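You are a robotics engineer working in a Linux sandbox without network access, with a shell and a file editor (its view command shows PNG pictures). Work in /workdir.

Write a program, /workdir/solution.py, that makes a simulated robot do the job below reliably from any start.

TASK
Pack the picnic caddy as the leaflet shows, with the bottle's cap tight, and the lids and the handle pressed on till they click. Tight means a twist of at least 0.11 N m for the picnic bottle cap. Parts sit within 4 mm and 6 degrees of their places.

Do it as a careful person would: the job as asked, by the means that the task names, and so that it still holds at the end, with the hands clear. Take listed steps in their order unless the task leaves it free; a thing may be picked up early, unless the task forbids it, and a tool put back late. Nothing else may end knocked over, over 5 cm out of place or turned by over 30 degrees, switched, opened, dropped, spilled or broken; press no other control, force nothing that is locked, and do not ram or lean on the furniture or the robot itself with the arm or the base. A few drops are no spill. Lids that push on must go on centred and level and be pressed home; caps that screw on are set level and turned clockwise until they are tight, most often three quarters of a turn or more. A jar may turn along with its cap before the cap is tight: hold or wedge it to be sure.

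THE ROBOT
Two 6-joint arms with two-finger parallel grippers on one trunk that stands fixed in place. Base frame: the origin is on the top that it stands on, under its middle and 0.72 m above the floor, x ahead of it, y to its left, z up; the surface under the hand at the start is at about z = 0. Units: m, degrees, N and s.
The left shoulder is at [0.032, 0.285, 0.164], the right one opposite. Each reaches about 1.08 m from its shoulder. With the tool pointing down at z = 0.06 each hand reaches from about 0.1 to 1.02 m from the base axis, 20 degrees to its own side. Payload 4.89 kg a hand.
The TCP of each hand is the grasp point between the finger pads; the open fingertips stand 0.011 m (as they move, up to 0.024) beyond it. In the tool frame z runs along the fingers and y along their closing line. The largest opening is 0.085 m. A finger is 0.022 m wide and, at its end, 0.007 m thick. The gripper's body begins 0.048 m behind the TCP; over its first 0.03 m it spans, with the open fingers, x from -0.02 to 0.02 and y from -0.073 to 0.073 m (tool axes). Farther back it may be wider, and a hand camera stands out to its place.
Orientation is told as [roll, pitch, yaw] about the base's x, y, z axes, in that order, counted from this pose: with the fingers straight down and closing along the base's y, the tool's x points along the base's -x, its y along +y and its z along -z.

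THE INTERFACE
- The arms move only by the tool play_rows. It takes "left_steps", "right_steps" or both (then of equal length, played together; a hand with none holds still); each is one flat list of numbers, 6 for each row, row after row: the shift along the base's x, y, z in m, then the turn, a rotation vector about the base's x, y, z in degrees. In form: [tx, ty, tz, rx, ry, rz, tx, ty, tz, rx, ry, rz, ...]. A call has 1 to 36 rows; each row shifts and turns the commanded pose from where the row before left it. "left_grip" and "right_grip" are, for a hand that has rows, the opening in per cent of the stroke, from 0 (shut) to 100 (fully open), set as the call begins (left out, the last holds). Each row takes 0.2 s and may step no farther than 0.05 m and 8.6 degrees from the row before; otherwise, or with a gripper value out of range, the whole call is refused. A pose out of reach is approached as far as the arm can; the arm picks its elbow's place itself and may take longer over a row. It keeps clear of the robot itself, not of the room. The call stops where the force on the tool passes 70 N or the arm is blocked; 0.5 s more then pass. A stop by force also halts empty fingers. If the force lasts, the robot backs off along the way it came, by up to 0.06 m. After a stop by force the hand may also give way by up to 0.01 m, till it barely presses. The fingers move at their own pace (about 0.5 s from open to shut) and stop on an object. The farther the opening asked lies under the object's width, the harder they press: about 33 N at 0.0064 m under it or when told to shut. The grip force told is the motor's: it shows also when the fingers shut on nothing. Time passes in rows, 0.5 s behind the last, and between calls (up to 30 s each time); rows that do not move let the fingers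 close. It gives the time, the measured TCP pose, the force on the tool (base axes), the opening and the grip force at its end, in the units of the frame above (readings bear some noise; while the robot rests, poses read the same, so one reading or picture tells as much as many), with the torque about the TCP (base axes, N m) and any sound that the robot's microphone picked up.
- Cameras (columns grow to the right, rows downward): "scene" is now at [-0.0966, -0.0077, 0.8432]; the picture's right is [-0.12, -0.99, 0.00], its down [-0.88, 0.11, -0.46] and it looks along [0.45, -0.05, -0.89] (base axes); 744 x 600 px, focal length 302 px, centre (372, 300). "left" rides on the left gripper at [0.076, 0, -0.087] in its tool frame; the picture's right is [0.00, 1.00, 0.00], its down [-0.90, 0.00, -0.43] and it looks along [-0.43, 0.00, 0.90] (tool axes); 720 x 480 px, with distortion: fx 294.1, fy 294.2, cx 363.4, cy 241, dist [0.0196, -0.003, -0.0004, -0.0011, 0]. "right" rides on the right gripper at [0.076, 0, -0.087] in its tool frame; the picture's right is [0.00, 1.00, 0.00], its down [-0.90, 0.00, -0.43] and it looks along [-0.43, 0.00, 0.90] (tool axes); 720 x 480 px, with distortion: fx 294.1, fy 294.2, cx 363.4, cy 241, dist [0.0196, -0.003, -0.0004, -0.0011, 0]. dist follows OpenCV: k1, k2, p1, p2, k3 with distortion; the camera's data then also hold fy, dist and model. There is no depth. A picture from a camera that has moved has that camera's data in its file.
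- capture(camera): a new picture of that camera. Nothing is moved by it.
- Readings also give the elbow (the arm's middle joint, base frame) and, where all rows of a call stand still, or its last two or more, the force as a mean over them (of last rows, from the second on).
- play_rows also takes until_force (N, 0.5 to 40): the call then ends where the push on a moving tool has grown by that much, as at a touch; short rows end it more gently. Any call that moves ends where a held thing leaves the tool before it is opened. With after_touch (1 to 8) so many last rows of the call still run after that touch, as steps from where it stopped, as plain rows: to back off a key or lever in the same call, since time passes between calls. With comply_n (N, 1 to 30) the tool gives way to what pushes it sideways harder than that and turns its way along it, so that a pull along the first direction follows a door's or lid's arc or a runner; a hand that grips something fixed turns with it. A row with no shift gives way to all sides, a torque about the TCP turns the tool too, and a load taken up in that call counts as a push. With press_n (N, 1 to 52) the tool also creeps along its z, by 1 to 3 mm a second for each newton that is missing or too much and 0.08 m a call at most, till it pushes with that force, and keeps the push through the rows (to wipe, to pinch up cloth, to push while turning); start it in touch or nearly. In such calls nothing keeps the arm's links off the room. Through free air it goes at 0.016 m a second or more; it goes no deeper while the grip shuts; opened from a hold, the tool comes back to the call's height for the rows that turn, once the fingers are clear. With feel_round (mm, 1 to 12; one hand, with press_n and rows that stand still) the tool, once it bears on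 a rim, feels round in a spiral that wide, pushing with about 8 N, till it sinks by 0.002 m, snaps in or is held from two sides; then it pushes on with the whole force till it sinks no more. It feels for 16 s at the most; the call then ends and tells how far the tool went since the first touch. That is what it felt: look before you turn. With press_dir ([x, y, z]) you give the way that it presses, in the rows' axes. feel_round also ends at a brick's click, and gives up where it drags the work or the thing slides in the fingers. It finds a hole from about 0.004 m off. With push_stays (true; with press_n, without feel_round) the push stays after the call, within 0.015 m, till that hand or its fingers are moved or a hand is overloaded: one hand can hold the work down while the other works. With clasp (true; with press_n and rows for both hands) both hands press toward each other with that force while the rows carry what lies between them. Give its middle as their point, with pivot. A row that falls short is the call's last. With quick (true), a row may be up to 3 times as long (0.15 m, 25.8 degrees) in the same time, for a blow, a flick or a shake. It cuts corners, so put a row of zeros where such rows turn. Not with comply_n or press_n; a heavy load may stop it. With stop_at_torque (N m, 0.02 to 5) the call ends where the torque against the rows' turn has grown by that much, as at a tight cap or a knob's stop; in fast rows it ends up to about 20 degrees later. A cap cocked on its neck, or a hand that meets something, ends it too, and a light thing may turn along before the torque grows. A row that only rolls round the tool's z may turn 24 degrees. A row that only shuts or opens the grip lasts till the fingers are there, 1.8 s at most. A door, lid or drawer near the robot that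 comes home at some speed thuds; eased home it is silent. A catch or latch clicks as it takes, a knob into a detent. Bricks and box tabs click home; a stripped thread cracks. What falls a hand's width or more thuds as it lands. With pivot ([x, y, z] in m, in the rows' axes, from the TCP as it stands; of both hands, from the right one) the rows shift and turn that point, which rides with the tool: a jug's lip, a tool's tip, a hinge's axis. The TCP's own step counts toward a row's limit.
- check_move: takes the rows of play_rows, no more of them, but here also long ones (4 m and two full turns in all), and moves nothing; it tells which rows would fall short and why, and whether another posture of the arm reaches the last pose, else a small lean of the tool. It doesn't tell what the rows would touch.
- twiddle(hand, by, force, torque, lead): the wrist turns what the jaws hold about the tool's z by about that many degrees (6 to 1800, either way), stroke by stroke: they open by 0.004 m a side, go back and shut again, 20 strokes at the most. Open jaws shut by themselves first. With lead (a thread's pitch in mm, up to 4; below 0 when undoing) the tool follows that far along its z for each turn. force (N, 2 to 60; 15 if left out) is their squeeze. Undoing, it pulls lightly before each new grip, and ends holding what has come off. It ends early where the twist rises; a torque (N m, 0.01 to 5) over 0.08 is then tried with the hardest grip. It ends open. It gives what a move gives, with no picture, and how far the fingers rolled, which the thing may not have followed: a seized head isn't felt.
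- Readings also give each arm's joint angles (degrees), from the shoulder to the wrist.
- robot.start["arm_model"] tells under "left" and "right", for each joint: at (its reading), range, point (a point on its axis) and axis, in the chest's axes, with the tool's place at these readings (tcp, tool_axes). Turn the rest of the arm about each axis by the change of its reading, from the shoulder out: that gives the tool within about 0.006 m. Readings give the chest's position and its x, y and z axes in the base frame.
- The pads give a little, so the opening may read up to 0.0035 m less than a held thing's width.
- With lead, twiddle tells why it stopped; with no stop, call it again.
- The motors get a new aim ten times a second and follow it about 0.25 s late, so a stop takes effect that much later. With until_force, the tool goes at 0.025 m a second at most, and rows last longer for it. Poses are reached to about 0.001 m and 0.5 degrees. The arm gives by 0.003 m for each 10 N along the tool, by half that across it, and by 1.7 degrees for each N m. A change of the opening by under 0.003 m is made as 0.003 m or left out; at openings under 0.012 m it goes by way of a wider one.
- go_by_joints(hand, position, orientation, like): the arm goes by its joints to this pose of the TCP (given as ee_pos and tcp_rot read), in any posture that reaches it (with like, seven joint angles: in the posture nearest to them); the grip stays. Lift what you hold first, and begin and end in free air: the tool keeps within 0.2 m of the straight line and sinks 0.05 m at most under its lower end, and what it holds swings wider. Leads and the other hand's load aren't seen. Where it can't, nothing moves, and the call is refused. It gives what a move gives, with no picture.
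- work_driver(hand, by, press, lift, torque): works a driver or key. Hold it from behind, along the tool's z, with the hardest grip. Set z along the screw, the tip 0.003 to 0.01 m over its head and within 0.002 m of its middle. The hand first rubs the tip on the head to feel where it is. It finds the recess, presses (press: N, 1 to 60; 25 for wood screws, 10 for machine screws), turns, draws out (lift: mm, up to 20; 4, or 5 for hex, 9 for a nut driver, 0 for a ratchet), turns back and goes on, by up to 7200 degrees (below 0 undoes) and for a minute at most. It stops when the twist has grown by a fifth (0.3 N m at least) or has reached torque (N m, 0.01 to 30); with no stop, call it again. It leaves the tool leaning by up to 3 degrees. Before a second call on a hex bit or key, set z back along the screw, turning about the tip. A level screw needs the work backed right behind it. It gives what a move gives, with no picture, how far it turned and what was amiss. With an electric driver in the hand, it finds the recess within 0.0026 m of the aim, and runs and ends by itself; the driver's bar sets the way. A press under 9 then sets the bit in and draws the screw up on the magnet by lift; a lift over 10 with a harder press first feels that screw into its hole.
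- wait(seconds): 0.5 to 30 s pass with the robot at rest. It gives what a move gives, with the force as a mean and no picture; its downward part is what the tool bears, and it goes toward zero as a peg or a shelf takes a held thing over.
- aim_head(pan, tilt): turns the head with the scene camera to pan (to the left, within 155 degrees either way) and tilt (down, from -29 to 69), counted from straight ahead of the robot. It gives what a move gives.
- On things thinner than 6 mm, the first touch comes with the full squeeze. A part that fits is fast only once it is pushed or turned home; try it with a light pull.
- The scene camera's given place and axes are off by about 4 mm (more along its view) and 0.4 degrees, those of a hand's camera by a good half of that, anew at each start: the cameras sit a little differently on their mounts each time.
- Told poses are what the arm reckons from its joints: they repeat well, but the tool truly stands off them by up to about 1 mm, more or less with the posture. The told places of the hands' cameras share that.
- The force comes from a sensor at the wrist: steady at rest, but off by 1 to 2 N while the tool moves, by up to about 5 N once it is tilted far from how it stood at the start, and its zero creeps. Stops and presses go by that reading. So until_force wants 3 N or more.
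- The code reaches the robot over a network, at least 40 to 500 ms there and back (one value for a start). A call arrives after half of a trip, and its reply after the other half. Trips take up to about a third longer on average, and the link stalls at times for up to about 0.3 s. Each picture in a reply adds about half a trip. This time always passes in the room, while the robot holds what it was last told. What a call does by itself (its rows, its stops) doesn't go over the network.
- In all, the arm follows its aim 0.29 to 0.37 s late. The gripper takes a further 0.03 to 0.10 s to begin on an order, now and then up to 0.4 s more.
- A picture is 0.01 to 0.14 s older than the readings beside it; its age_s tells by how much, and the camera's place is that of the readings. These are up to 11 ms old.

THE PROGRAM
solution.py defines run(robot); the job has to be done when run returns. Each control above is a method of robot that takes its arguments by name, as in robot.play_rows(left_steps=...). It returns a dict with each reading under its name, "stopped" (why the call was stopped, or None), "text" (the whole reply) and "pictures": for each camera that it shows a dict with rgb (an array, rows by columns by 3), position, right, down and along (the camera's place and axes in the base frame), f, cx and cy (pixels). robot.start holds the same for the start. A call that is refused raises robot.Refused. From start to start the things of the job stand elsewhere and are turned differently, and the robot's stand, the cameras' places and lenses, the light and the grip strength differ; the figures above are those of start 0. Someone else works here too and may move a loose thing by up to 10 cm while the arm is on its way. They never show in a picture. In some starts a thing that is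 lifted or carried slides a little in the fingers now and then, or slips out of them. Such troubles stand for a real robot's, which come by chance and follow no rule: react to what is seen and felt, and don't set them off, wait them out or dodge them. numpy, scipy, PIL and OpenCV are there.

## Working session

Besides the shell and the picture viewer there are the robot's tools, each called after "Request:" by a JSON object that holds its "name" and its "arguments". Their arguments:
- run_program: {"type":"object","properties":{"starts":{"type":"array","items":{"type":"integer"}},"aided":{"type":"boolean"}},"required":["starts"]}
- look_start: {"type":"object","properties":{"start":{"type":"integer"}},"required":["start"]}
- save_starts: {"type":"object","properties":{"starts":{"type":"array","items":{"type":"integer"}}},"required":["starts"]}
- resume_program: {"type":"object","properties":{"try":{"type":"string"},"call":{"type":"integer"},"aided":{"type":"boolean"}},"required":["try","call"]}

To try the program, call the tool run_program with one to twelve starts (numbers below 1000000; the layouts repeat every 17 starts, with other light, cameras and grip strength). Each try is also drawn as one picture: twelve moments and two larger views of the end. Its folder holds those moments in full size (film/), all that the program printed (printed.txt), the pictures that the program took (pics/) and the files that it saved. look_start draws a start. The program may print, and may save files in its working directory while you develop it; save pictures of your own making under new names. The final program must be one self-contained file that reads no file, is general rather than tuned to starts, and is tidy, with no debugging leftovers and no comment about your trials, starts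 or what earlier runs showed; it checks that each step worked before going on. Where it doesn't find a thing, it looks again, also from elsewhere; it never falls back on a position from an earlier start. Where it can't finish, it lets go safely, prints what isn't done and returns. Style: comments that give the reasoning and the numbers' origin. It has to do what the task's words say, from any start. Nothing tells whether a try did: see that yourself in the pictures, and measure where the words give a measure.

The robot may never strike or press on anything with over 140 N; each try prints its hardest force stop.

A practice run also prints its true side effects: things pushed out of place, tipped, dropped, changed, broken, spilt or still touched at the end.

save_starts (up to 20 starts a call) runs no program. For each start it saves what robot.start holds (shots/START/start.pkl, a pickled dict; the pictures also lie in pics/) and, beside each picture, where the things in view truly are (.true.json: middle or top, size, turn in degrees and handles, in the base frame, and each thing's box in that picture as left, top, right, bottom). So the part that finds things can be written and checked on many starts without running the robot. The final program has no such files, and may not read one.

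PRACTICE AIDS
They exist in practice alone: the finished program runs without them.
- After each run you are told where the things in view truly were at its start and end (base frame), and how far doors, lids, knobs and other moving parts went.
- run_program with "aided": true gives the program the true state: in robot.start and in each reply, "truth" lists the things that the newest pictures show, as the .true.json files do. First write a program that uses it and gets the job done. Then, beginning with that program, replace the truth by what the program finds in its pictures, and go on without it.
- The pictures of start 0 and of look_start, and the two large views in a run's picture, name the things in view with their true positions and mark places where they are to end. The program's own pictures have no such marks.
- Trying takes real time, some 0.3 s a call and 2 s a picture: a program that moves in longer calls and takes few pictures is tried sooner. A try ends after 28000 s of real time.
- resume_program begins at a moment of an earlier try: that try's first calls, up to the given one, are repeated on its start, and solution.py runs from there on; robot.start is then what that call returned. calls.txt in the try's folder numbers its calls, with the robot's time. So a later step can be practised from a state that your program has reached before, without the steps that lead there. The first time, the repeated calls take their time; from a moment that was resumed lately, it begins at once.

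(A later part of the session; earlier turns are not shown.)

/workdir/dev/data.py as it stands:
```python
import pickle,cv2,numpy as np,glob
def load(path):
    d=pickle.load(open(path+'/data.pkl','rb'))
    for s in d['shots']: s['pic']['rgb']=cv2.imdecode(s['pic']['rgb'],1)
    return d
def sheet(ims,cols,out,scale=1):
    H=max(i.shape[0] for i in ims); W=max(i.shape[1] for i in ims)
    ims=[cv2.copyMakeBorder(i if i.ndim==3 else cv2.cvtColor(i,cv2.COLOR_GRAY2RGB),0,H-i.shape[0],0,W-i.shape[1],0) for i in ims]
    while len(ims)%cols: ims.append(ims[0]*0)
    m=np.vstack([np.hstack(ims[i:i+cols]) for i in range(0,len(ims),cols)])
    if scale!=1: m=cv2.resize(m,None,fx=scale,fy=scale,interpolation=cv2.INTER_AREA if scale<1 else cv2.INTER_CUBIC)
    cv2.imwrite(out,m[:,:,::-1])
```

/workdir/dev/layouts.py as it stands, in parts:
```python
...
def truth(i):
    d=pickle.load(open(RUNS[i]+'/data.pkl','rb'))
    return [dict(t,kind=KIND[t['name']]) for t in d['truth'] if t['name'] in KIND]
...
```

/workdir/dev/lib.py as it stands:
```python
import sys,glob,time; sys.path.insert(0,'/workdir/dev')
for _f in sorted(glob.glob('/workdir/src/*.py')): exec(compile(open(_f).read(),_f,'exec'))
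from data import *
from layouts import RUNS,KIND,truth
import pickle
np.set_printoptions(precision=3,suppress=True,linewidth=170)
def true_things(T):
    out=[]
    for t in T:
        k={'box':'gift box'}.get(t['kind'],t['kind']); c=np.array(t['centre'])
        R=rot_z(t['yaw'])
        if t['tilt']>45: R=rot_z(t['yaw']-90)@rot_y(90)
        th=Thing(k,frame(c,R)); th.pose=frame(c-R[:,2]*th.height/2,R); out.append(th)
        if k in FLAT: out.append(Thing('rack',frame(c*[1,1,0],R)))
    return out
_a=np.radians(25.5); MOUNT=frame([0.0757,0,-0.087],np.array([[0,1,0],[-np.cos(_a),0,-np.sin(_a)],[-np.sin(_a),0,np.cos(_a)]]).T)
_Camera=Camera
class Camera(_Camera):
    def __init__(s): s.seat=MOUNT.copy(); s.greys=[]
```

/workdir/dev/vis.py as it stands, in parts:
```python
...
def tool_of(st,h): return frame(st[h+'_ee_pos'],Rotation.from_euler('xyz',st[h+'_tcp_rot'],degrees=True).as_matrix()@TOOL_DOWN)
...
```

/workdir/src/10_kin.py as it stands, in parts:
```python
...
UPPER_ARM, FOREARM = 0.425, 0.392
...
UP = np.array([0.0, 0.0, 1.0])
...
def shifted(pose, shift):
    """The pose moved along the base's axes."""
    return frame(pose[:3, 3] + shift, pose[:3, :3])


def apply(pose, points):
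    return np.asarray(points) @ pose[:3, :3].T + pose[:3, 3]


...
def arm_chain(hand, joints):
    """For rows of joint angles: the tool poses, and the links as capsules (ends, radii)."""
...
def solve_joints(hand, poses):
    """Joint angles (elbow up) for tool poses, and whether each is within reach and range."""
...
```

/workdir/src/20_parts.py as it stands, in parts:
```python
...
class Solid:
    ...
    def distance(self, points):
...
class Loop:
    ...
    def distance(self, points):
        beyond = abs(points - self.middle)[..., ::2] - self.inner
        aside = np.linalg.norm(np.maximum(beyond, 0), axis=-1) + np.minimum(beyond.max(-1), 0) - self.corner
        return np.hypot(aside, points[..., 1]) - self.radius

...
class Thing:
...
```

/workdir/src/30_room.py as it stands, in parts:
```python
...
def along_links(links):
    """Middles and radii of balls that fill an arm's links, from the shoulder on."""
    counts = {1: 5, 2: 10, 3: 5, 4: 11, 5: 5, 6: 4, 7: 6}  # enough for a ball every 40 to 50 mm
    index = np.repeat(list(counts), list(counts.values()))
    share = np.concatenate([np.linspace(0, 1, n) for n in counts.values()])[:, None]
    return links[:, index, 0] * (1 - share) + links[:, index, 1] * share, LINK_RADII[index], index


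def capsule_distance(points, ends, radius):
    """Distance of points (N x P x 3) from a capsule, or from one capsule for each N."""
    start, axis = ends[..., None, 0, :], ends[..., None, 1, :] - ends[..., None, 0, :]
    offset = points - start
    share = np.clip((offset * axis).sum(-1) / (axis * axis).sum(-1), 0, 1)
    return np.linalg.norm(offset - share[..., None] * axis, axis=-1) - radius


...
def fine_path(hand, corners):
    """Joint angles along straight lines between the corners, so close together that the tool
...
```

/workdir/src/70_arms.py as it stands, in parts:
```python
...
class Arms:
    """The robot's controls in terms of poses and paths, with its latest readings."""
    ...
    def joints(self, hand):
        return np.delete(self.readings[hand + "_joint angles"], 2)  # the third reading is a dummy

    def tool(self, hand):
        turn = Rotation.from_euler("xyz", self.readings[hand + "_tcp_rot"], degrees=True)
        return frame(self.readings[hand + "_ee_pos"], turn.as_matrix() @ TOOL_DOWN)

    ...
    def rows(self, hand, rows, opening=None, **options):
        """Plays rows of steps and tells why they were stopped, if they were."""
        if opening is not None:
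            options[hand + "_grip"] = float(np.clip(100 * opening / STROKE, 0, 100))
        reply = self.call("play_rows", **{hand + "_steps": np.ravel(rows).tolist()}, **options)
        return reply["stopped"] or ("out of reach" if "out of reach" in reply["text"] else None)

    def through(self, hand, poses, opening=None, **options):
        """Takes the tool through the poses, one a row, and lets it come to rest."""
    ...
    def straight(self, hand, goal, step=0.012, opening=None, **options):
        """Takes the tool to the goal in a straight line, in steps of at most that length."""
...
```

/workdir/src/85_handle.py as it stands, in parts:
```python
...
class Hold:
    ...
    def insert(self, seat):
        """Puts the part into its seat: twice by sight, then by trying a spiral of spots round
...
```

```bash
cd /workdir && cat src/85_handle.py src/90_job.py; cat dev/hook.py; cat sm
```

```text
# ======================================================================================
# Taking a part and setting it down
# ======================================================================================
class Seat:
    """Where a part belongs: its pose in the frame of its host, and how deep it goes in or on."""

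    def __init__(self, host, local, depth):
        self.host, self.local, self.depth = host, local, depth
        self.rise = depth + 0.055  # from so high the camera sees half of the mouth past the part

    @property
    def pose(self):
        return self.host.pose @ self.local


class Hold:
    """A part in a hand."""

    def __init__(self, table, plan):
        self.table, self.arms = table, table.arms
        self.hand, self.part, self.grip = plan.hand, plan.part, plan.grip
        self.within = np.linalg.inv(self.arms.tool(self.hand)) @ self.part.pose
        self.taken = self.within  # how it sat when it was taken, or after it last slid
        self.width, self.origin = self.arms.opening(self.hand), self.part.pose

    def track(self):
        """Lets the part's model follow the tool; the fingers tell whether it is still there."""
        self.part.pose = self.arms.tool(self.hand) @ self.within
        if self.arms.opening(self.hand) < self.width - 0.003:
            self.table.hold = None
            raise self.table.lose(self.part, "has slipped out of the fingers")

    def move(self, pose, step, **options):
        """Takes the part straight to this pose; a round one keeps its turn about its own axis."""
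        if self.part.is_round:
            tilt = Rotation.align_vectors(pose[:3, 2], self.part.pose[:3, 2])[0]
            pose = frame(pose[:3, 3], tilt.as_matrix() @ self.part.pose[:3, :3])
        stopped = self.arms.straight(self.hand, pose @ np.linalg.inv(self.within), step, **options)
        self.track()
        return stopped

    def lower(self, spot, depth):
        """Lowers the part's foot toward a spot that lies so deep behind a rim, until it bears.
        Friction leaves the wrist half a degree off, which is up to 2 mm at a long part's foot.
        So on the way to the rim the foot is set right again and again, by shifts alone."""
        for height in (depth + 0.008, depth + 0.005, depth + 0.002):
            if self.move(frame(spot + height * UP, self.part.pose[:3, :3]), 0.002, until_force=4):
                return
            log('     foot',(self.part.pose[:3,3]-spot)*1000)
        self.move(shifted(self.part.pose, -(depth + 0.01) * UP), 0.002, until_force=4)

    def inspect(self, view):
        """Measures how the part sits in the fingers. Mostly that is as it was taken, within the
        doubts of that moment; a wider search is believed only where it fits clearly better."""
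        tool = self.arms.tool(self.hand)
        pads = tool @ frame((tip_reach(self.width) - 0.008) * UP)
        self.part.pose = tool @ self.taken
        near = [2.0, 1.0, 0.3, 0.1, 0.2, 0] if self.part.is_round else [2.0, 1.0, 0.3, 1.5, 1.0, 0.3]
        pose, share, _ = fit(self.part, [view], self.table.things, near, (6, 4, 2, 1.5), pads)
        if self.part.is_round:  # a flat part is seen edge on, which does not tell how far it has slid
            wide = np.maximum(near, [4, 0, 4, 0, 5, 0])
            slid, slid_share, _ = fit(self.part, [view], self.table.things, wide, (14, 9, 6, 4, 2, 1.5), pads)
            if slid_share > share + 0.2:
                pose = slid
                self.taken = np.linalg.inv(tool) @ pose
        self.part.pose, self.within = pose, np.linalg.inv(tool) @ pose

    def carry(self, seat):
        """Carries the part to over its seat, with the wrist turned to where there is most room."""
        spins = np.arange(0, 360, 10) if self.part.is_round else [0]
        tools = np.array([seat.pose @ frame(axes=rot_z(spin)) @ np.linalg.inv(self.within) for spin in spins])
        others = [thing for thing in self.table.things if thing is not self.part]
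        strain = pose_strain(self.hand, others, self.arms.capsules(self.hand), tools,
                             [(0, self.grip.release), (seat.rise, self.grip.width)])
        over, home = (solve_joints(self.hand, [shifted(tool, rise * UP) for tool in tools])[0] for rise in (seat.rise, 0))
        costs = smoothed(strain) + abs(over - self.arms.joints(self.hand)).max(1) / 900
        if not any(self.table.go(self.hand, over[i], home[i]) for i in np.argsort(costs)[:12] if np.isfinite(costs[i])):
            raise Setback(f"there is no way to carry the {self.part.kind} to its place")

    def aim(self, seat):
        """Brings the part square over its seat. Both are measured by the same camera, so that what
        it and the arm are off by drops out: the part from high up, where nothing hides its foot,
        and the caddy until two looks in a row agree."""
        view = self.arms.look(self.hand)
        self.inspect(view)
        if seat.host is self.table.caddy:
            self.table.see_caddy(view)
        else:
            self.table.see_again(view, seat.host)
        for _ in range(4):
            before = seat.pose
            self.move(shifted(before, (seat.depth + 0.015) * UP), 0.006, until_force=8)
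            self.table.see_caddy(self.arms.look(self.hand))
            if np.linalg.norm((seat.pose - before)[:2, 3]) < 0.0015:
                return
        raise Setback("the caddy does not keep still")

    def short(self, seat):
        """How far the part is from being home, if it has not slid in the fingers."""
        return (self.part.pose - seat.pose)[2, 3]

    def insert(self, seat):
        """Puts the part into its seat: twice by sight, then by trying a spiral of spots round
        that, about as far apart as the part has play. Sliding about would only drag the work."""
        pitch = 0.0008 if self.part.is_round else 0.00055
        for index in (0, *range(15)):
            if index:
                self.lift(0.012)
            else:
                self.lift(seat.rise - self.short(seat))
                self.aim(seat)
            aside = rot_z(137.5 * index) @ [pitch * np.sqrt(index), 0, 0]  # the golden angle spreads them evenly
            self.lower(seat.pose[:3, 3] + aside, seat.depth)
            log('   short',(self.part.pose - seat.pose)[:3, 3]*1000,aside*1000); index or tr(self.arms,self.hand,self.part.kind,seat.host.kind)
            if self.short(seat) < 0.4 * seat.depth:
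                return
            if self.short(seat) > seat.depth - 0.006:
                # Its foot stands on the rim, which tells how far it has slid in the fingers.
                slide = frame(self.arms.tool(self.hand)[2, :3] * (seat.depth - self.short(seat)))
                self.taken, self.within = slide @ self.taken, slide @ self.within
                self.track()
        raise Setback(f"the {self.part.kind} does not go into its place")

    def lift(self, height):
        if height > 0.005:
            self.move(shifted(self.part.pose, height * UP), 0.008)

    def let_go(self):
        self.arms.set_opening(self.hand, self.grip.release)
        self.table.hold = None
        self.arms.straight(self.hand, shifted(self.arms.tool(self.hand), HOVER * UP))

    def put_down(self, pose):
        """Sets the part down at this pose, on the table or in its rack."""
        seat = Seat(Thing(self.part.kind, pose), np.eye(4), 0.025)
        self.carry(seat)
        self.move(shifted(pose, 0.04 * UP), 0.006, until_force=8)
        self.lower(pose[:3, 3], seat.depth)
        self.let_go()


def come_over(table, plans, rise):
    """Carries out the best of the plans that has paths as far as just over its part, and gives it
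    with the tool's pose at the part set right by what the camera shows from there."""
    arms = table.arms
    for plan in plans[:24]:
        part, hand = plan.part, plan.hand
        if find_paths(plan, table.things, {side: arms.joints(side) for side in HANDS}, rise):
            arms.follow(table.sweep(OTHER[hand]), plan.park)
            arms.set_opening(hand, STROKE)
            log('   plan', hand, 'lean', plan.grip.lean, 'cost', round(plan.cost, 2))
            if arms.allows(hand, np.vstack([plan.approach, plan.onward[0]]), plan.onward):
                break
    else:
        return None
    arms.follow(table.sweep(hand), plan.approach)
    tool_on_part = np.linalg.inv(part.pose) @ plan.pick
    for look in range(5):  # two looks in a row have to agree, since someone may be moving the part
        before = part.middle
        table.see_again(arms.look(hand), part)
        plan.pick = part.pose @ tool_on_part
        if look and np.linalg.norm(part.middle - before) < 0.0015:
            return plan
        arms.straight(hand, shifted(plan.pick, (HOVER - 0.015) * UP), 0.008)
    raise Setback(f"the {part.kind} does not keep still")


def close_on(table, plan):
    """Goes down from over the part and grips it."""
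    arms, hand, grip = table.arms, plan.hand, plan.grip
    if arms.straight(hand, plan.pick, 0.005, grip.approach, until_force=6):
        raise table.lose(plan.part, "is not as it seemed: the fingers met something")
    arms.set_opening(hand, max(grip.width - 0.008, 0))  # 6.4 mm under the width gives the full squeeze
    if not -0.0035 < arms.opening(hand) - grip.width < 0.002:
        raise table.lose(plan.part, "was not between the fingers")
    return Hold(table, plan)


def take(table, parts, seat):
    """Takes whichever of the parts is easiest to bring to the seat, if any can be."""
    plans = [plan for part in parts for plan in transfer_plans(table.things, part, seat.pose, seat.rise)]
    plan = come_over(table, sorted(plans, key=lambda plan: plan.cost), seat.rise)
    if plan is not None:
        table.hold = close_on(table, plan)
        table.hold.lift(HOVER)
    return table.hold


# ======================================================================================
# The job
# ======================================================================================
CLICKING = LIDS + ("handle",)
PUSHES = (15, 25, 35, 45, 52)  # N: push fits are told to take 5 to 45, and the robot gives up to 52
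CAP_START, CAP_HOME, CAP_PITCH = 0.154, 0.148, 0.003  # its foot's heights on the bottle, felt with the arm
TIGHT = 0.17  # N m: half as much again as the task asks, for what the sensor may be off by


def seat_for(table, kind):
    if kind == "cap":  # it meets the thread 12 mm below the bottle's mouth
        return Seat(table.packed_of("bottle"), frame(CAP_START * UP), 0.012)
    if kind in LIDS:
        tub = table.packed_of(kind.replace("lid", "tub"))
        return Seat(tub, frame((tub.height - 0.0095) * UP), 0.010)
    if table.packed_of(kind):  # the second beaker's shoulder comes to rest on the first one's rim
        return Seat(table.packed_of(kind), frame(0.037 * UP), 0.031)
    x, y = (WELLS.get(kind) or SLOTS[kind])[:2]
    return Seat(table.caddy, frame([x * MM, y * MM, WELL_FLOOR]), CADDY_TOP - WELL_FLOOR)


def push_till_click(arms, hand, clicks, forces):
    """Pushes down harder and harder until more than so many clicks have been heard."""
    for force in forces:
        if arms.clicks > clicks or arms.press(hand, force, np.zeros((6, 6))):
            break
    return arms.clicks > clicks


def pack(table, kind):
    """Puts a part of this kind in its place."""
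    arms, seat = table.arms, seat_for(table, kind)
    if table.hold and table.hold.part.kind != kind:
        table.hold.put_down(table.hold.origin)
    hold = table.hold or take(table, [part for part in table.loose if part.kind == kind], seat)
    if hold is None:
        raise Setback(f"there is no way to take the {kind}")
    part = hold.part
    hold.carry(seat)
    clicks = arms.clicks
    hold.insert(seat)
    # While it is held, it stays level. More than 35 N would make it slide in the fingers.
    if kind in CLICKING and push_till_click(arms, hold.hand, clicks, PUSHES[:3]):
        table.fast.add(part)
    tr(arms,hold.hand,kind)
    table.put(part, frame(seat.pose[:3, 3], rot_z(yaw_of(part.pose))))
    hold.let_go()
    table.see_again(arms.look(hold.hand), part)


def reach_packed(table, part, choices=None):
    """Brings a hand over a packed part, as plumb as there is room for."""
    plan = come_over(table, transfer_plans(table.things, part, part.pose, HOVER, choices), HOVER)
    if plan is None:
        raise Setback(f"there is no way to reach the {part.kind}")
    return plan


def press_home(table, part):
    """Presses on the middle of a part with the shut fingertips."""
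    arms, hand = table.arms, reach_packed(table, part).hand
    axes, clicks = arms.tool(hand)[:3, :3], arms.clicks
    touch = frame(apply(part.pose, part.height * UP) - tip_reach(0) * axes[:, 2], axes)
    arms.straight(hand, shifted(touch, 0.025 * UP), 0.008, 0.0)
    arms.straight(hand, shifted(touch, -0.003 * UP), 0.002, until_force=4)
    clicked = push_till_click(arms, hand, clicks, PUSHES)
    arms.straight(hand, shifted(touch, HOVER * UP))
    if not clicked:
        raise Setback(f"the {part.kind} does not click")
    table.fast.add(part)


def free_rolls(table, hand):
    """The range of the last joint, round its present angle, over which a hand on the cap has room."""
    now = table.arms.joints(hand)
    rolls = np.arange(JOINT_LOW[5] + 6, JOINT_HIGH[5] - 5, 5.0)
    others = [thing for thing in table.things if thing.kind not in ("bottle", "cap")]
    sweep = Sweep(hand, others, table.arms.capsules(hand), table.arms.opening(hand) + 0.012)
    blocked = rolls[sweep.slack([np.r_[now[:5], roll] for roll in rolls]).min(1) < 0.004]
    return max([rolls[0], *(blocked[blocked < now[5]] + 5)]), min([rolls[-1], *(blocked[blocked > now[5]] - 5)])


def tighten(table, cap):
    """Turns the cap clockwise, stroke by stroke, until it resists with the twist asked for. A push
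    from above wedges the bottle against the floor of its well, so that it does not turn along."""
    arms = table.arms
    plan = reach_packed(table, cap, [grip for grip in GRIPS["cap"] if grip.lean == 0])
    hand, grip = plan.hand, plan.grip
    home = table.packed_of("bottle").pose[2, 3] + CAP_HOME
    close_on(table, plan)
    low, high = free_rolls(table, hand)
    log('   rolls',low,high,arms.joints(hand)[5])
    first_roll, turned, stopped = arms.joints(hand)[5], 0.0, None
    for _ in range(20):
        while not stopped and (count := int(min((high - arms.joints(hand)[5]) / 6, 35))) > 1:
            start = arms.joints(hand)[5]
            stopped = arms.press(hand, 20 if turned < 900 else 40, [[0, 0, 0, 0, 0, -6]] * count + [[0] * 6],
                                 stop_at_torque=TIGHT)
            turned += arms.joints(hand)[5] - start
        log('   cap turned',turned,'sank',(plan.pick-arms.tool(hand))[2,3]*1000,stopped)
        arms.set_opening(hand, grip.release)
        if stopped or turned > 1500:
            break
        sunk = min(CAP_PITCH * turned / 360, cap.pose[2, 3] - home)
        rolls = np.linspace(arms.joints(hand)[5], low, int((high - low) / 20) + 2)
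        arms.straight(hand, shifted(plan.pick, (0.003 - sunk) * UP) @ frame(axes=rot_z(rolls[0] - first_roll)))
        arms.rows(hand, [[0, 0, 0, 0, 0, -step] for step in np.diff(rolls)])
        arms.straight(hand, shifted(plan.pick, -sunk * UP) @ frame(axes=rot_z(low - first_roll)))
        arms.set_opening(hand, grip.width - 0.008)
    arms.straight(hand, shifted(arms.tool(hand), (HOVER - 0.015) * UP))
    # A cap that is cocked on its neck resists too, but it stands higher than one that is home.
    cap.pose = frame([*cap.pose[:2, 3], (cap.pose[2, 3] + home) / 2])
    table.put(cap, fit(cap, [arms.look(hand)], table.things, [1, 1, 3, 0, 0, 0], (8, 5, 3, 2, 1.5))[0])
    log('   cap over home',(cap.pose[2,3]-home)*1000); tr(arms,hand,'cap','bottle')
    if "torque" not in str(stopped) or cap.pose[2, 3] > home + 0.003:
        raise Setback("the cap is not tight yet")
    table.fast.add(cap)


def steps_left(table):
    """What the leaflet still asks for, in its order, as (words, function, argument)."""
    packed, steps = list(table.packed), []
    for kind in PARTS:
        part = next((part for part in packed if part.kind == kind), None)
        if part is None:
            steps.append((f"pack the {kind}", pack, kind))
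        else:
            packed.remove(part)
        if kind == "cap" and part not in table.fast:
            steps.append(("tighten the cap", tighten, part))
        if kind in CLICKING and part not in table.fast:
            steps.append((f"press the {kind} home", press_home, part))
    return steps


def recover(table):
    arms = table.arms
    for hand in HANDS:
        if arms.tool(hand)[2, 3] < 0.3:
            if table.hold is None or table.hold.hand != hand:
                arms.set_opening(hand, min(arms.opening(hand) + 0.012, STROKE))
            arms.straight(hand, shifted(arms.tool(hand), HOVER * UP))
    if table.hold:
        table.hold.track()
    table.find_lost()


def run(robot):
    table = Table(Arms(robot))
    load_state(table) if RESUME else table.first_survey()
    setbacks, upset = collections.Counter(), False
    while (steps := steps_left(table)) and setbacks[len(steps)] < 4:
        words, step, argument = steps[0]
        log('==',words); SPY.tag=getattr(argument,'kind',argument)
        try:
            if upset:
                recover(table)
            dump_state(table,len(steps))
            upset = False
            step(table, argument)
        except Setback as setback:
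            print(f"Setback: {setback}."); log('SETBACK',setback)
            setbacks[len(steps)] += 1
            upset = True
    if table.hold:
        table.hold.put_down(table.hold.origin)
    for hand in HANDS:
        table.park(hand)
    print("Not done: " + ", ".join(words for words, _, _ in steps) + "." if steps else "The caddy is packed.")
import pickle,time,re
KIND={'picnic caddy':'caddy','small picnic tub':'small tub','medium picnic tub':'medium tub','large picnic tub':'large tub','picnic bottle':'bottle','picnic beaker':'beaker','picnic fork':'fork','picnic spoon':'spoon','small tub lid':'small lid','medium tub lid':'medium lid','large tub lid':'large lid','picnic bottle cap':'cap','caddy handle':'handle','leaflet':'leaflet','picnic gift box':'gift box'}
np.set_printoptions(precision=2,suppress=True,linewidth=200)
LOG=open('log.txt','w'); SHOTS=[]; T0=time.time()
def log(*a): print(*a,file=LOG,flush=True)
class Spy:
    def __init__(s,r): s.r=r; s.start=r.start; s.Refused=r.Refused; s.n=RESUME['n'] if RESUME else 0; s.last=r.start; s.truth=[]; s.tag=''
    def __getattr__(s,name):
        def f(**a):
            s.n+=1; r=getattr(s.r,name)(**a)
            if name=='capture':
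                c=a['camera']; p=dict(r['pictures'][c]); p['rgb']=cv2.imencode('.png',p['rgb'])[1]
                s.truth=[dict(t,kind=KIND.get(t['name'])) for t in r.get('truth') or []]
                SHOTS.append(dict(cam=c,tag=s.tag,pic=p,state={k:v for k,v in s.last.items() if k not in('pictures','text','truth','arm_model')},truth=s.truth,n=s.n))
                log(f'#{s.n} capture {c} shot{len(SHOTS)-1}')
            elif name!='check_move':
                s.last=r; h=a.get('hand') or ('left' if 'left_steps' in a else 'right')
                o={k:(round(v,3) if isinstance(v,float) else v) for k,v in a.items() if 'steps' not in k and k!='hand'}
                extra={k:v for k,v in r.items() if k not in s.start and k not in('truth','taken') and 'mean' not in k and 'joints allow' not in k}
                log(f"#{s.n} t={r['time_s']:.0f} {name[:5]} {h[0]} n={len(a.get(h+'_steps',[]))//6} {o or ''} p={np.array(r[h+'_ee_pos'])*1000} F={np.array(r[h+'_force'])} T={np.array(r[h+'_ft_torque'])} w={r[h+'_grip_width']*1000:.1f}/{r[h+'_finger_force']:.0f}",'STOP '+r['stopped'][:60] if r['stopped'] else '',{k:v for k,v in extra.items() if 'stopped' not in k} or '',np.array(r[h+'_mean force']) if h+'_mean force' in r and 'press_n' in a else '')
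                for l in r['text'].split('\n'):
                    if not re.match(r'(time_s|left_|right_|chest|head pan|truth|\w+ joints allow)',l) and l.strip() and len(l)<400 and not l.startswith('stopped') and l.split(':')[0] not in extra: log('     |',l)
            return r
        return f
_fit=fit
def fit(thing,views,things,doubt,*a,**k):
    r=_fit(thing,views,things,doubt,*a,**k)
    if len(views)==1 or k.get('calibrate'):
        B=k.get('basis') if k.get('basis') is not None else (a[1] if len(a)>1 else thing.pose)
        m=apply(r[0],thing.height/2*UP); d=(m-thing.middle)@B[:3,:3]*1000
        rv=Rotation.from_matrix(r[0][:3,:3]@thing.pose[:3,:3].T).as_rotvec(degrees=True)@B[:3,:3]
        tr=[(m-np.array(t['centre']))*1000 for t in SPY.truth if t['kind']==thing.kind]
        if r[2]: log(f'     fit {thing.kind} d={d} r={rv} share={r[1]:.2f} n={r[2]}',f'err={min(tr,key=np.linalg.norm).round(1)}' if tr else '')
        if len(views)==1: SHOTS[-1].setdefault('fits',[]).append(dict(kind=thing.kind,before=thing.pose,after=r[0],doubt=doubt,basis=B,share=r[1],n=r[2])); SHOTS[-1]['seat']=views[0].camera.seat; SHOTS[-1]['things']=[(t.kind,t.pose) for t in things]
    return r
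_run=run
def run(robot):
    global SPY
    SPY=Spy(robot)
    try: _run(SPY)
    finally:
        pickle.dump(dict(shots=SHOTS,truth=[]),open('data.pkl','wb')); print(f'calls {SPY.n} shots {len(SHOTS)} sim {SPY.last["time_s"]:.0f}s real {time.time()-T0:.0f}s')

def dump_state(table,k):
    T=table.things
    pickle.dump(dict(loose=[(t.kind,t.pose) for t in table.loose],packed=[(t.kind,t.pose,s) for t,s in table.packed.items()],fixtures=[(t.kind,t.pose) for t in table.fixtures],
      seats={h:c.seat for h,c in table.arms.cameras.items()},greys={h:c.greys for h,c in table.arms.cameras.items()},n=SPY.n,k=k,fast=[t.kind for t in table.fast]),open(f'state{k}.pkl','wb'))
def load_state(table):
    R=RESUME
    if 'things' in R: R=dict(R,loose=[t for t in R['things'] if t[0] not in('rack','wall')],fixtures=[t for t in R['things'] if t[0] in('rack','wall')],packed=[],k=0)
    table.loose=[Thing(*t) for t in R['loose']]; table.fixtures=[Thing(*t) for t in R['fixtures']]; table.packed={Thing(k,p):s for k,p,s in R['packed']}
    for h,c in table.arms.cameras.items(): c.seat=R['seats'][h]; c.greys=R['greys'][h]
    table.fast={t for t in table.packed if t.kind in R.get('fast',['cap'])}

DEVOFF=np.zeros(3)
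def tr(arms,h,*kinds):
    if 'truth' in SPY.last: arms.look(h); log('    true',[(t['kind'],t['centre'],t['yaw'],t['tilt'],t['foot_top_z']) for t in SPY.truth if t['kind'] in kinds])
#!/bin/bash
# sm run : one line per step
for d in runs/$1*; do echo "-- $d"; sed 's/  */ /g; s/\[ /[/g; s/ \]/]/g; s/'"'"'//g' $d/log.txt | awk '
/^==/ {if(l) print l; l=$0; sub(/== (pack )?(the )?/,"",l); next}
/^ plan/ {l=l" <"substr($2,1,1)$4">"; next}
/^ short/ {gsub(/[\[\]]/,""); l=l" z"int($4+($4>0?0.5:-0.5)); next}
/^ cap turned/ {l=l" turned "int($3)" sank "substr($5,1,4)" T"$NF; next}
/feel_round/ {l=l" FEEL"}
/heard: / {match($0,/heard: [a-z, ]*/); h=substr($0,RSTART+7,RLENGTH-7); f=""; if(match($0,/press_n: [0-9]*/)) f="@"substr($0,RSTART+9,RLENGTH-9); l=l" ("h f")"}
/left the tool/ {l=l" LEFT"}
/^SETBACK/ {l=l" !!"substr($0,9,60)}
END {print l}' | paste -sd';' | fold -w 2000; done
```

```bash
cd /workdir && ls runs | tail -20; grep -n -B3 -A1 leant runs/020*/log.txt | cut -c1-330 | head -60; cat dev/vis.py
```

```text
008_start10
009_start12
009_start15
010_start15
011_start15
012_start15
013_start15
014_start15
015_start15
016_start15
017_start15
018_start15
019_start2
019_start3
019_start6
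019_start7
020_start0
020_start13
020_start14
020_start7
runs/020_start0/log.txt-126-     off [-0.16  0.69  0.73] [ 0.09 -0.05 -0.1 ]
runs/020_start0/log.txt-127-#93 capture right shot28
runs/020_start0/log.txt-128-     fit cap d=[0.25 0.11 0.  ] r=[0. 0. 0.] share=0.79 n=60 err=[-0.3  1.1 -0.7]
runs/020_start0/log.txt:129:#94 t=208 play_ r n=10 {'until_force': 6, 'right_grip': 74.118} p=[ 504.1 -269.    31.5] F=[ 0.3  0.8 -0.6] T=[-0.13  0.03  0.02] w=63.3/0  {'the right forearm leant on something, up to 51 N': '', 'hardest press of base, trunk or arm so far': '51 N'} 
runs/020_start0/log.txt-130-     off [ 2.39 -1.13  3.73] [ 0.1  -0.63 -0.1 ]
runs/020_start0/log.txt:131:#95 t=210 play_ r n=2 {'right_grip': 38.824} p=[ 504.  -269.5   31.3] F=[ 0.7  1.1 -0.8] T=[-0.17  0.07  0.01] w=40.9/32  {'the right forearm leant on something, up to 51 N': '', 'hardest press of base, trunk or arm so far': '51 N'} 
runs/020_start0/log.txt:132:#96 t=213 play_ r n=8  p=[ 501.6 -269.    83.1] F=[ 0.8  1.4 -1.1] T=[-0.21  0.1   0.01] w=40.9/32  {'the right forearm leant on something, up to 50 N': '', 'hardest press of base, trunk or arm so far': '51 N'} 
runs/020_start0/log.txt-133-     off [-2.4  0.5 -3.2] [ 0.07  0.53 -0.  ]
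--
runs/020_start13/log.txt-77-     off [-0.26  0.51 -0.19] [ 0.12  0.25 -0.2 ]
runs/020_start13/log.txt-78-#69 capture right shot21
runs/020_start13/log.txt-79-     fit bottle d=[0.1  0.36 0.  ] r=[0.  0.  0.1] share=0.52 n=49 err=[3.1 0.5 0.9]
runs/020_start13/log.txt:80:#70 t=170 play_ r n=9 {'until_force': 6, 'right_grip': 91.765} p=[ 547.  -225.5   37.2] F=[-0.2  1.1  0.6] T=[-0.14 -0.08  0.12] w=78.0/0  {'the right forearm leant on something, up to 17 N': ''} 
runs/020_start13/log.txt-81-     off [ 0.82 -0.4   0.71] [ 0.07 -0.45 -0.26]
runs/020_start13/log.txt:82:#71 t=172 play_ r n=2 {'right_grip': 56.471} p=[ 546.6 -226.    37.1] F=[0.1 0.6 1.5] T=[-0.14 -0.14  0.11] w=56.0/30  {'the right forearm leant on something, up to 11 N': ''} 
runs/020_start13/log.txt:83:#72 t=175 play_ r n=8  p=[ 545.8 -225.2   91.5] F=[-0.3  0.7 -0.9] T=[-0.08 -0.07  0.08] w=56.0/30  {'the right forearm leant on something, up to 11 N': ''} 
runs/020_start13/log.txt-84-     off [-0.8  0.8 -0.6] [-0.04  0.21  0.07]
--
runs/020_start13/log.txt-124-     off [ 0.19  0.17 -0.27] [ 0.01  0.14 -0.2 ]
runs/020_start13/log.txt-125-#92 capture right shot28
runs/020_start13/log.txt-126-     fit cap d=[0.01 0.1  0.  ] r=[0. 0. 0.] share=0.79 n=60 err=[-0.4  0.2 -0.7]
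runs/020_start13/log.txt:127:#93 t=214 play_ r n=9 {'until_force': 6, 'right_grip': 74.118} p=[ 455.6 -303.8   30.6] F=[-0.4  0.7  0.4] T=[-0.08 -0.06  0.  ] w=63.2/0  {'the right forearm leant on something, up to 41 N': '', 'hardest press of base, trunk or arm so far': '41 N'} 
runs/020_start13/log.txt-128-     off [ 1.98 -0.03  2.83] [-0.06 -0.7   0.3 ]
runs/020_start13/log.txt:129:#94 t=216 play_ r n=2 {'right_grip': 38.824} p=[ 455.1 -304.1   30.5] F=[0.8 1.2 4.1] T=[-0.04 -0.15  0.01] w=40.9/30  {'the right forearm leant on something, up to 41 N': '', 'hardest press of base, trunk or arm so far': '41 N'} 
runs/020_start13/log.txt:130:#95 t=219 play_ r n=8  p=[ 453.5 -303.6   83.3] F=[-0.2  0.5 -0.6] T=[-0.06 -0.03 -0.02] w=40.9/30  {'the right forearm leant on something, up to 22 N': '', 'hardest press of base, trunk or arm so far': '41 N'} 
runs/020_start13/log.txt-131-     off [-1.6  0.5 -2.2] [-0.03  0.5   0.  ]
from lib import *
def tool_of(st,h): return frame(st[h+'_ee_pos'],Rotation.from_euler('xyz',st[h+'_tcp_rot'],degrees=True).as_matrix()@TOOL_DOWN)
def mkview(s,cams):
    st=s['state']; h=s['cam']; q={a:np.delete(st[a+'_joint angles'],2) for a in HANDS}
    v=View(cams[h],s['pic'],tool_of(st,h),st[h+'_grip_width'],POST+arm_capsules(OTHER[h],q[OTHER[h]])+arm_capsules(h,q[h])[:4]); v.hand=h; v.raw=s['pic']['rgb']; return v
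def survey_views(i):
    cams={h:Camera() for h in HANDS}
    return [mkview(s,cams) for s in load(RUNS[i])['shots'] if s['tag']=='survey' and s['cam']!='scene']
def overlay(v,things,sc=2,crop=None,only=None,mask=True):
    im=np.clip(v.rgb*130,0,255).astype(np.uint8)
    if mask: im[v.free_depth<5]=im[v.free_depth<5]*0.7+[0,0,50]
    im=cv2.resize(im,None,fx=sc,fy=sc,interpolation=cv2.INTER_CUBIC)
    for t in (only or things):
        if t.kind not in COLOUR_OF: continue
        P,px,n,seen=(a[0] for a in drawn(v,t.kind,t.pose[None]))
        if seen.sum(): seen[seen]=~hidden(apply(t.pose,P[seen]),v.pose[:3,3],things)
        for p,m in zip(px[seen],n[seen]):
            a=(p+0.5)*sc-0.5; cv2.line(im,(a*16).astype(int),((a+4*m)*16).astype(int),(255,0,255),1,cv2.LINE_AA,4)
    if crop is not None:
        c,w,h=crop; p=(v.project(np.array(c))[0]*sc).astype(int); x=np.clip(p[0]-w//2,0,im.shape[1]-w); y=np.clip(p[1]-h//2,0,im.shape[0]-h); im=im[y:y+h,x:x+w]
    return im
if __name__=='__main__':
    i=int(sys.argv[1]); V=survey_views(i); T=true_things(truth(i)); C=[t for t in T if t.kind=='caddy'][0]
    for h in HANDS:
        t0=time.time(); P,s,n=fit(C,[v for v in V if v.hand==h],T,[10,10,0,0,0,3],(8,4,2,1.5),calibrate=True); print(h,P[:3,3],yaw_of(P),s,n,time.time()-t0)
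    for t in T:
        if t.kind in COLOUR_OF:
            t0=time.time(); P,s,n=fit(t,V,T,[5,5,0,0,0,3]); r=rough_scores(t.kind,P[None],V,1.5,1)[0]
            print(f'{t.kind:12s}',(P[:3,3]-t.pose[:3,3])*1000,f'{wrap(yaw_of(P)-yaw_of(t.pose)):.1f} share {s:.2f} n {n} rough {r:.2f} t {time.time()-t0:.2f}'); t.pose=P
    sheet([overlay(V[k],T) for k in (1,4)],1,'/tmp/a.png')
```

```bash
cd /workdir && cat dev/lib.py | head -60; cat > /tmp/lean.py <<'E'
import sys; sys.path.insert(0,'/workdir/dev')
from lib import *
import pickle
for run,shot,p,ax in (('020_start0',28,[504.1,-269,31.5],None),('020_start13',21,[547,-225.5,37.2],None),('020_start13',28,[455.6,-303.8,30.6],None)):
    D=pickle.load(open(f'/workdir/runs/{run}/data.pkl','rb'))['shots']; s=D[shot]; st=s['state']
    from vis import tool_of
    T=tool_of(st,'right'); T[:3,3]=np.array(p)/1000
    q=solve_joints('right',T)[0]; print(run,q.round(1), 'told',st['right_joint angles'])
    _,L=arm_chain('right',q); L=L[0]
    for k,pose in s['things']:
        t=Thing(k,pose); P=apply(pose,t.skin)
        for i in range(1,8):
            d=capsule_distance(P[None],L[i],0)[0]
            if d.min()<0.1:
                j=d.argmin(); a=L[i][1]-L[i][0]; sh=(P[j]-L[i][0])@a/np.linalg.norm(a)
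                print('  ',k,'link',i,'dist %.1f'%(d.min()*1000),'along %.0f of %.0f'%(sh*1000,np.linalg.norm(a)*1000),'pt',(P[j]*1000).round(0))
    print('  links',(L[4:]*1000).round(0).reshape(-1,6))
E
cd dev && python /tmp/lean.py
```

```text
import sys,glob,time; sys.path.insert(0,'/workdir/dev')
for _f in sorted(glob.glob('/workdir/src/*.py')): exec(compile(open(_f).read(),_f,'exec'))
from data import *
from layouts import RUNS,KIND,truth
import pickle
np.set_printoptions(precision=3,suppress=True,linewidth=170)
def true_things(T):
    out=[]
    for t in T:
        k={'box':'gift box'}.get(t['kind'],t['kind']); c=np.array(t['centre'])
        R=rot_z(t['yaw'])
        if t['tilt']>45: R=rot_z(t['yaw']-90)@rot_y(90)
        th=Thing(k,frame(c,R)); th.pose=frame(c-R[:,2]*th.height/2,R); out.append(th)
        if k in FLAT: out.append(Thing('rack',frame(c*[1,1,0],R)))
    return out
_a=np.radians(25.5); MOUNT=frame([0.0757,0,-0.087],np.array([[0,1,0],[-np.cos(_a),0,-np.sin(_a)],[-np.sin(_a),0,np.cos(_a)]]).T)
_Camera=Camera
class Camera(_Camera):
    def __init__(s): s.seat=MOUNT.copy(); s.greys=[]
020_start0 [[  2.1  13.7 127.  140.7  89.9 122.2]] told [2.4, 8.9, 0.0, 125.3, 134.2, 89.9, 122.4]
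   handle link 4 dist 73.9 along 453 of 392 pt [ 414. -402.  200.]
   handle link 5 dist 73.7 along 1 of 147 pt [ 415. -419.  200.]
  links [[ 160. -409.  577.  409. -400.  274.]
 [ 409. -420.  274.  404. -273.  274.]
 [ 384. -274.  274.  504. -269.  274.]
 [ 504. -269.  294.  504. -269.  144.]]
020_start13 [[-2.4 35.6 91.5 84.4 70.6  5.8]] told [-2.3, 32.5, 0.0, 90.0, 79.8, 70.6, 5.9]
   gift box link 4 dist 63.5 along 427 of 392 pt [ 616. -428.  210.]
   gift box link 5 dist 63.0 along 28 of 147 pt [ 616. -428.  210.]
   bottle link 7 dist 76.9 along 219 of 150 pt [ 599. -243.   44.]
  links [[ 308. -423.  510.  620. -436.  273.]
 [ 619. -456.  273.  625. -309.  273.]
 [ 610. -309.  286.  698. -312.  205.]
 [ 711. -320.  219.  617. -266.  115.]]
020_start13 [[ -2.6   7.3 135.6 142.7  90.  137.6]] told [-2.6, 1.8, 0.0, 133.6, 135.3, 90.0, 137.6]
   handle link 4 dist 74.4 along 459 of 392 pt [ 364. -427.  200.]
   handle link 5 dist 73.9 along 77 of 147 pt [ 364. -370.  200.]
   handle link 6 dist 97.2 along 42 of 120 pt [ 375. -360.  196.]
   handle link 7 dist 96.7 along 119 of 150 pt [ 375. -357.  174.]
  links [[ 114. -415.  586.  351. -426.  273.]
 [ 350. -446.  273.  356. -299.  273.]
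 [ 336. -298.  273.  456. -304.  273.]
 [ 456. -304.  293.  456. -304.  143.]]
```

```bash
cd /workdir && cat build.py; ls dev; cat > /tmp/free.py <<'E'
import sys; sys.path.insert(0,'/workdir/dev')
from lib import *
def low(q1,slope,pitch,q5=90,z=0.12):
    # wrist1 at height z, forearm leaning 'slope' from the vertical
    c=(z-0.164-FOREARM*np.cos(np.radians(slope)))/UPPER_ARM; q2=np.degrees(np.arccos(c))
    return np.array([q1,q2,slope-q2,slope-pitch,q5,0])
P=[(170,-80),(135,-90),(110,-90),(110,-45),(110,180-40)]
for i in range(17):
    T=true_things(truth(i)); best=[]
    for q1 in range(-60,40,5):
        m=1
        for s,p in P:
            q=low(q1,s,p,z=0.05); po,L=arm_chain('right',q); B,r,_=along_links(L)
            m=min(m,min((t.distance(np.r_[B[0,12:],po[0,:3,3][None]],0.5)).min() for t in T))
        best.append((round(m,3),q1))
    print(i,max(best))
for s,p in P: q=low(0,s,p,z=0.05); print(q,arm_chain('right',q)[1][0,4,1])
E
python /tmp/free.py
```

```text
import glob,sys,pickle,base64
s=''.join(open(f).read() for f in sorted(glob.glob('/workdir/src/*.py')))
a=sys.argv[1:]; st=[f for f in a if f.endswith('.pkl')]
if a:
    if st:
        b=open(st[0],'rb').read(); print('call',pickle.loads(b)['n']); s+=f'\nimport pickle,base64\nRESUME=pickle.loads(base64.b64decode({base64.b64encode(b)!r}))\n'
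    else: s+='\nRESUME=None\n'
for f in a:
    if f not in st: s+='\n\n'+open('/workdir/dev/'+f).read()
open('/workdir/solution.py','w').write(s); compile(s,'solution.py','exec'); print(len(s.split('\n')),'lines')
base0.py
col.py
collect0.py
data.py
ed.py
exp1.py
exp2.py
exp3.py
exp4.py
hook.py
kin.py
layouts.py
leaf.py
lib.py
look.py
meas0.py
meas1.py
polar.py
recal.py
run_close.py
run_servo.py
run_survey.py
show.py
t_dbg.py
t_false.py
t_find.py
t_flat.py
t_hand.py
t_plan.py
t_shape.py
t_tips0.py
t_tips1.py
t_tips2.py
t_tips3.py
vis.py
0 (np.float64(0.202), -60)
1 (np.float64(0.081), -60)
2 (np.float64(0.108), -60)
3 (np.float64(0.133), -60)
4 (np.float64(0.355), -60)
5 (np.float64(0.081), -60)
6 (np.float64(0.238), -60)
7 (np.float64(0.174), -60)
8 (np.float64(0.202), -60)
9 (np.float64(0.238), -60)
10 (np.float64(0.156), -60)
11 (np.float64(0.177), -60)
12 (np.float64(0.081), -60)
13 (np.float64(0.177), -60)
14 (np.float64(0.081), -60)
15 (np.float64(0.176), -60)
16 (np.float64(0.14), -60)
[  0.   50.2 119.8 250.   90.    0. ] [ 0.455 -0.413  0.05 ]
[  0.    67.42  67.58 225.    90.     0.  ] [ 0.73  -0.413  0.05 ]
[  0.     87.293  22.707 200.     90.      0.   ] [ 0.853 -0.413  0.05 ]
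[  0.     87.293  22.707 155.     90.      0.   ] [ 0.853 -0.413  0.05 ]
[  0.     87.293  22.707 -30.     90.      0.   ] [ 0.853 -0.413  0.05 ]
```

```bash
cd /workdir && cat > dev/exp5.py <<'E'
def run(robot):
    arms=Arms(robot); h='right'
    def low(q1,slope,pitch,q5=90,z=0.12,q6=0):
        c=(z-0.164-FOREARM*np.cos(np.radians(slope)))/UPPER_ARM; q2=np.degrees(np.arccos(c))
        return np.array([q1,q2,slope-q2,slope-pitch,q5,q6])
    def goto(q):
        path=fine_path(h,np.array([arms.joints(h),q])); return arms.through(h,arm_chain(h,path[1:])[0])
    arms.straight(h,shifted(arms.tool(h),0.2*UP),0.03)
    q=arms.joints(h); q[0]=-40; goto(q)
    for slope,pitch,z0 in ((170,-80,0.1),(150,-90,0.1),(130,-90,0.1),(115,-90,0.1),(115,-140,0.1),(115,-60,0.1)):
        print('probe',slope,pitch,goto(low(-40,slope,pitch,z=0.2)),arms.joints(h).round(1))
        goto(low(-40,slope,pitch,z=z0))
        for k in range(30):
            arms.rows(h,[[0,0,-0.0025,0,0,0],[0]*6]); L=arm_chain(h,arms.joints(h))[1][0]
            t=[l for l in arms.readings['text'].split('\n') if 'leant' in l or 'stopped' in l or 'reach' in l]
            if t:
                print('  ',k,t,'wrist1 z %.1f wrist3 z %.1f slope %.0f'%(L[4,1,2]*1000,L[6,1,2]*1000,arms.joints(h)[1:3].sum())); break
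        arms.straight(h,shifted(arms.tool(h),0.1*UP),0.03)
    for slope,pitch,z0 in ((120,100,0.2),(120,130,0.17),(120,165,0.13)):
        q=arms.joints(h); q[1]-=25; goto(q)
        print('probe',slope,pitch,goto(low(-40,slope,pitch,z=0.35,q6=0)),arms.joints(h).round(1))
        goto(low(-40,slope,pitch,z=z0))
        for k in range(40):
            arms.rows(h,[[0,0,-0.0025,0,0,0],[0]*6]); L=arm_chain(h,arms.joints(h))[1][0]
            t=[l for l in arms.readings['text'].split('\n') if 'leant' in l or 'stopped' in l or 'reach' in l]
            if t:
                print('  ',k,t,'wrist1 z %.1f wrist3 z %.1f slope %.0f'%(L[4,1,2]*1000,L[6,1,2]*1000,arms.joints(h)[1:3].sum()),arms.readings['right_force']); break
        arms.straight(h,shifted(arms.tool(h),0.1*UP),0.03)
log=lambda *a:0
E
python build.py exp5.py
```

```text
1708 lines
```

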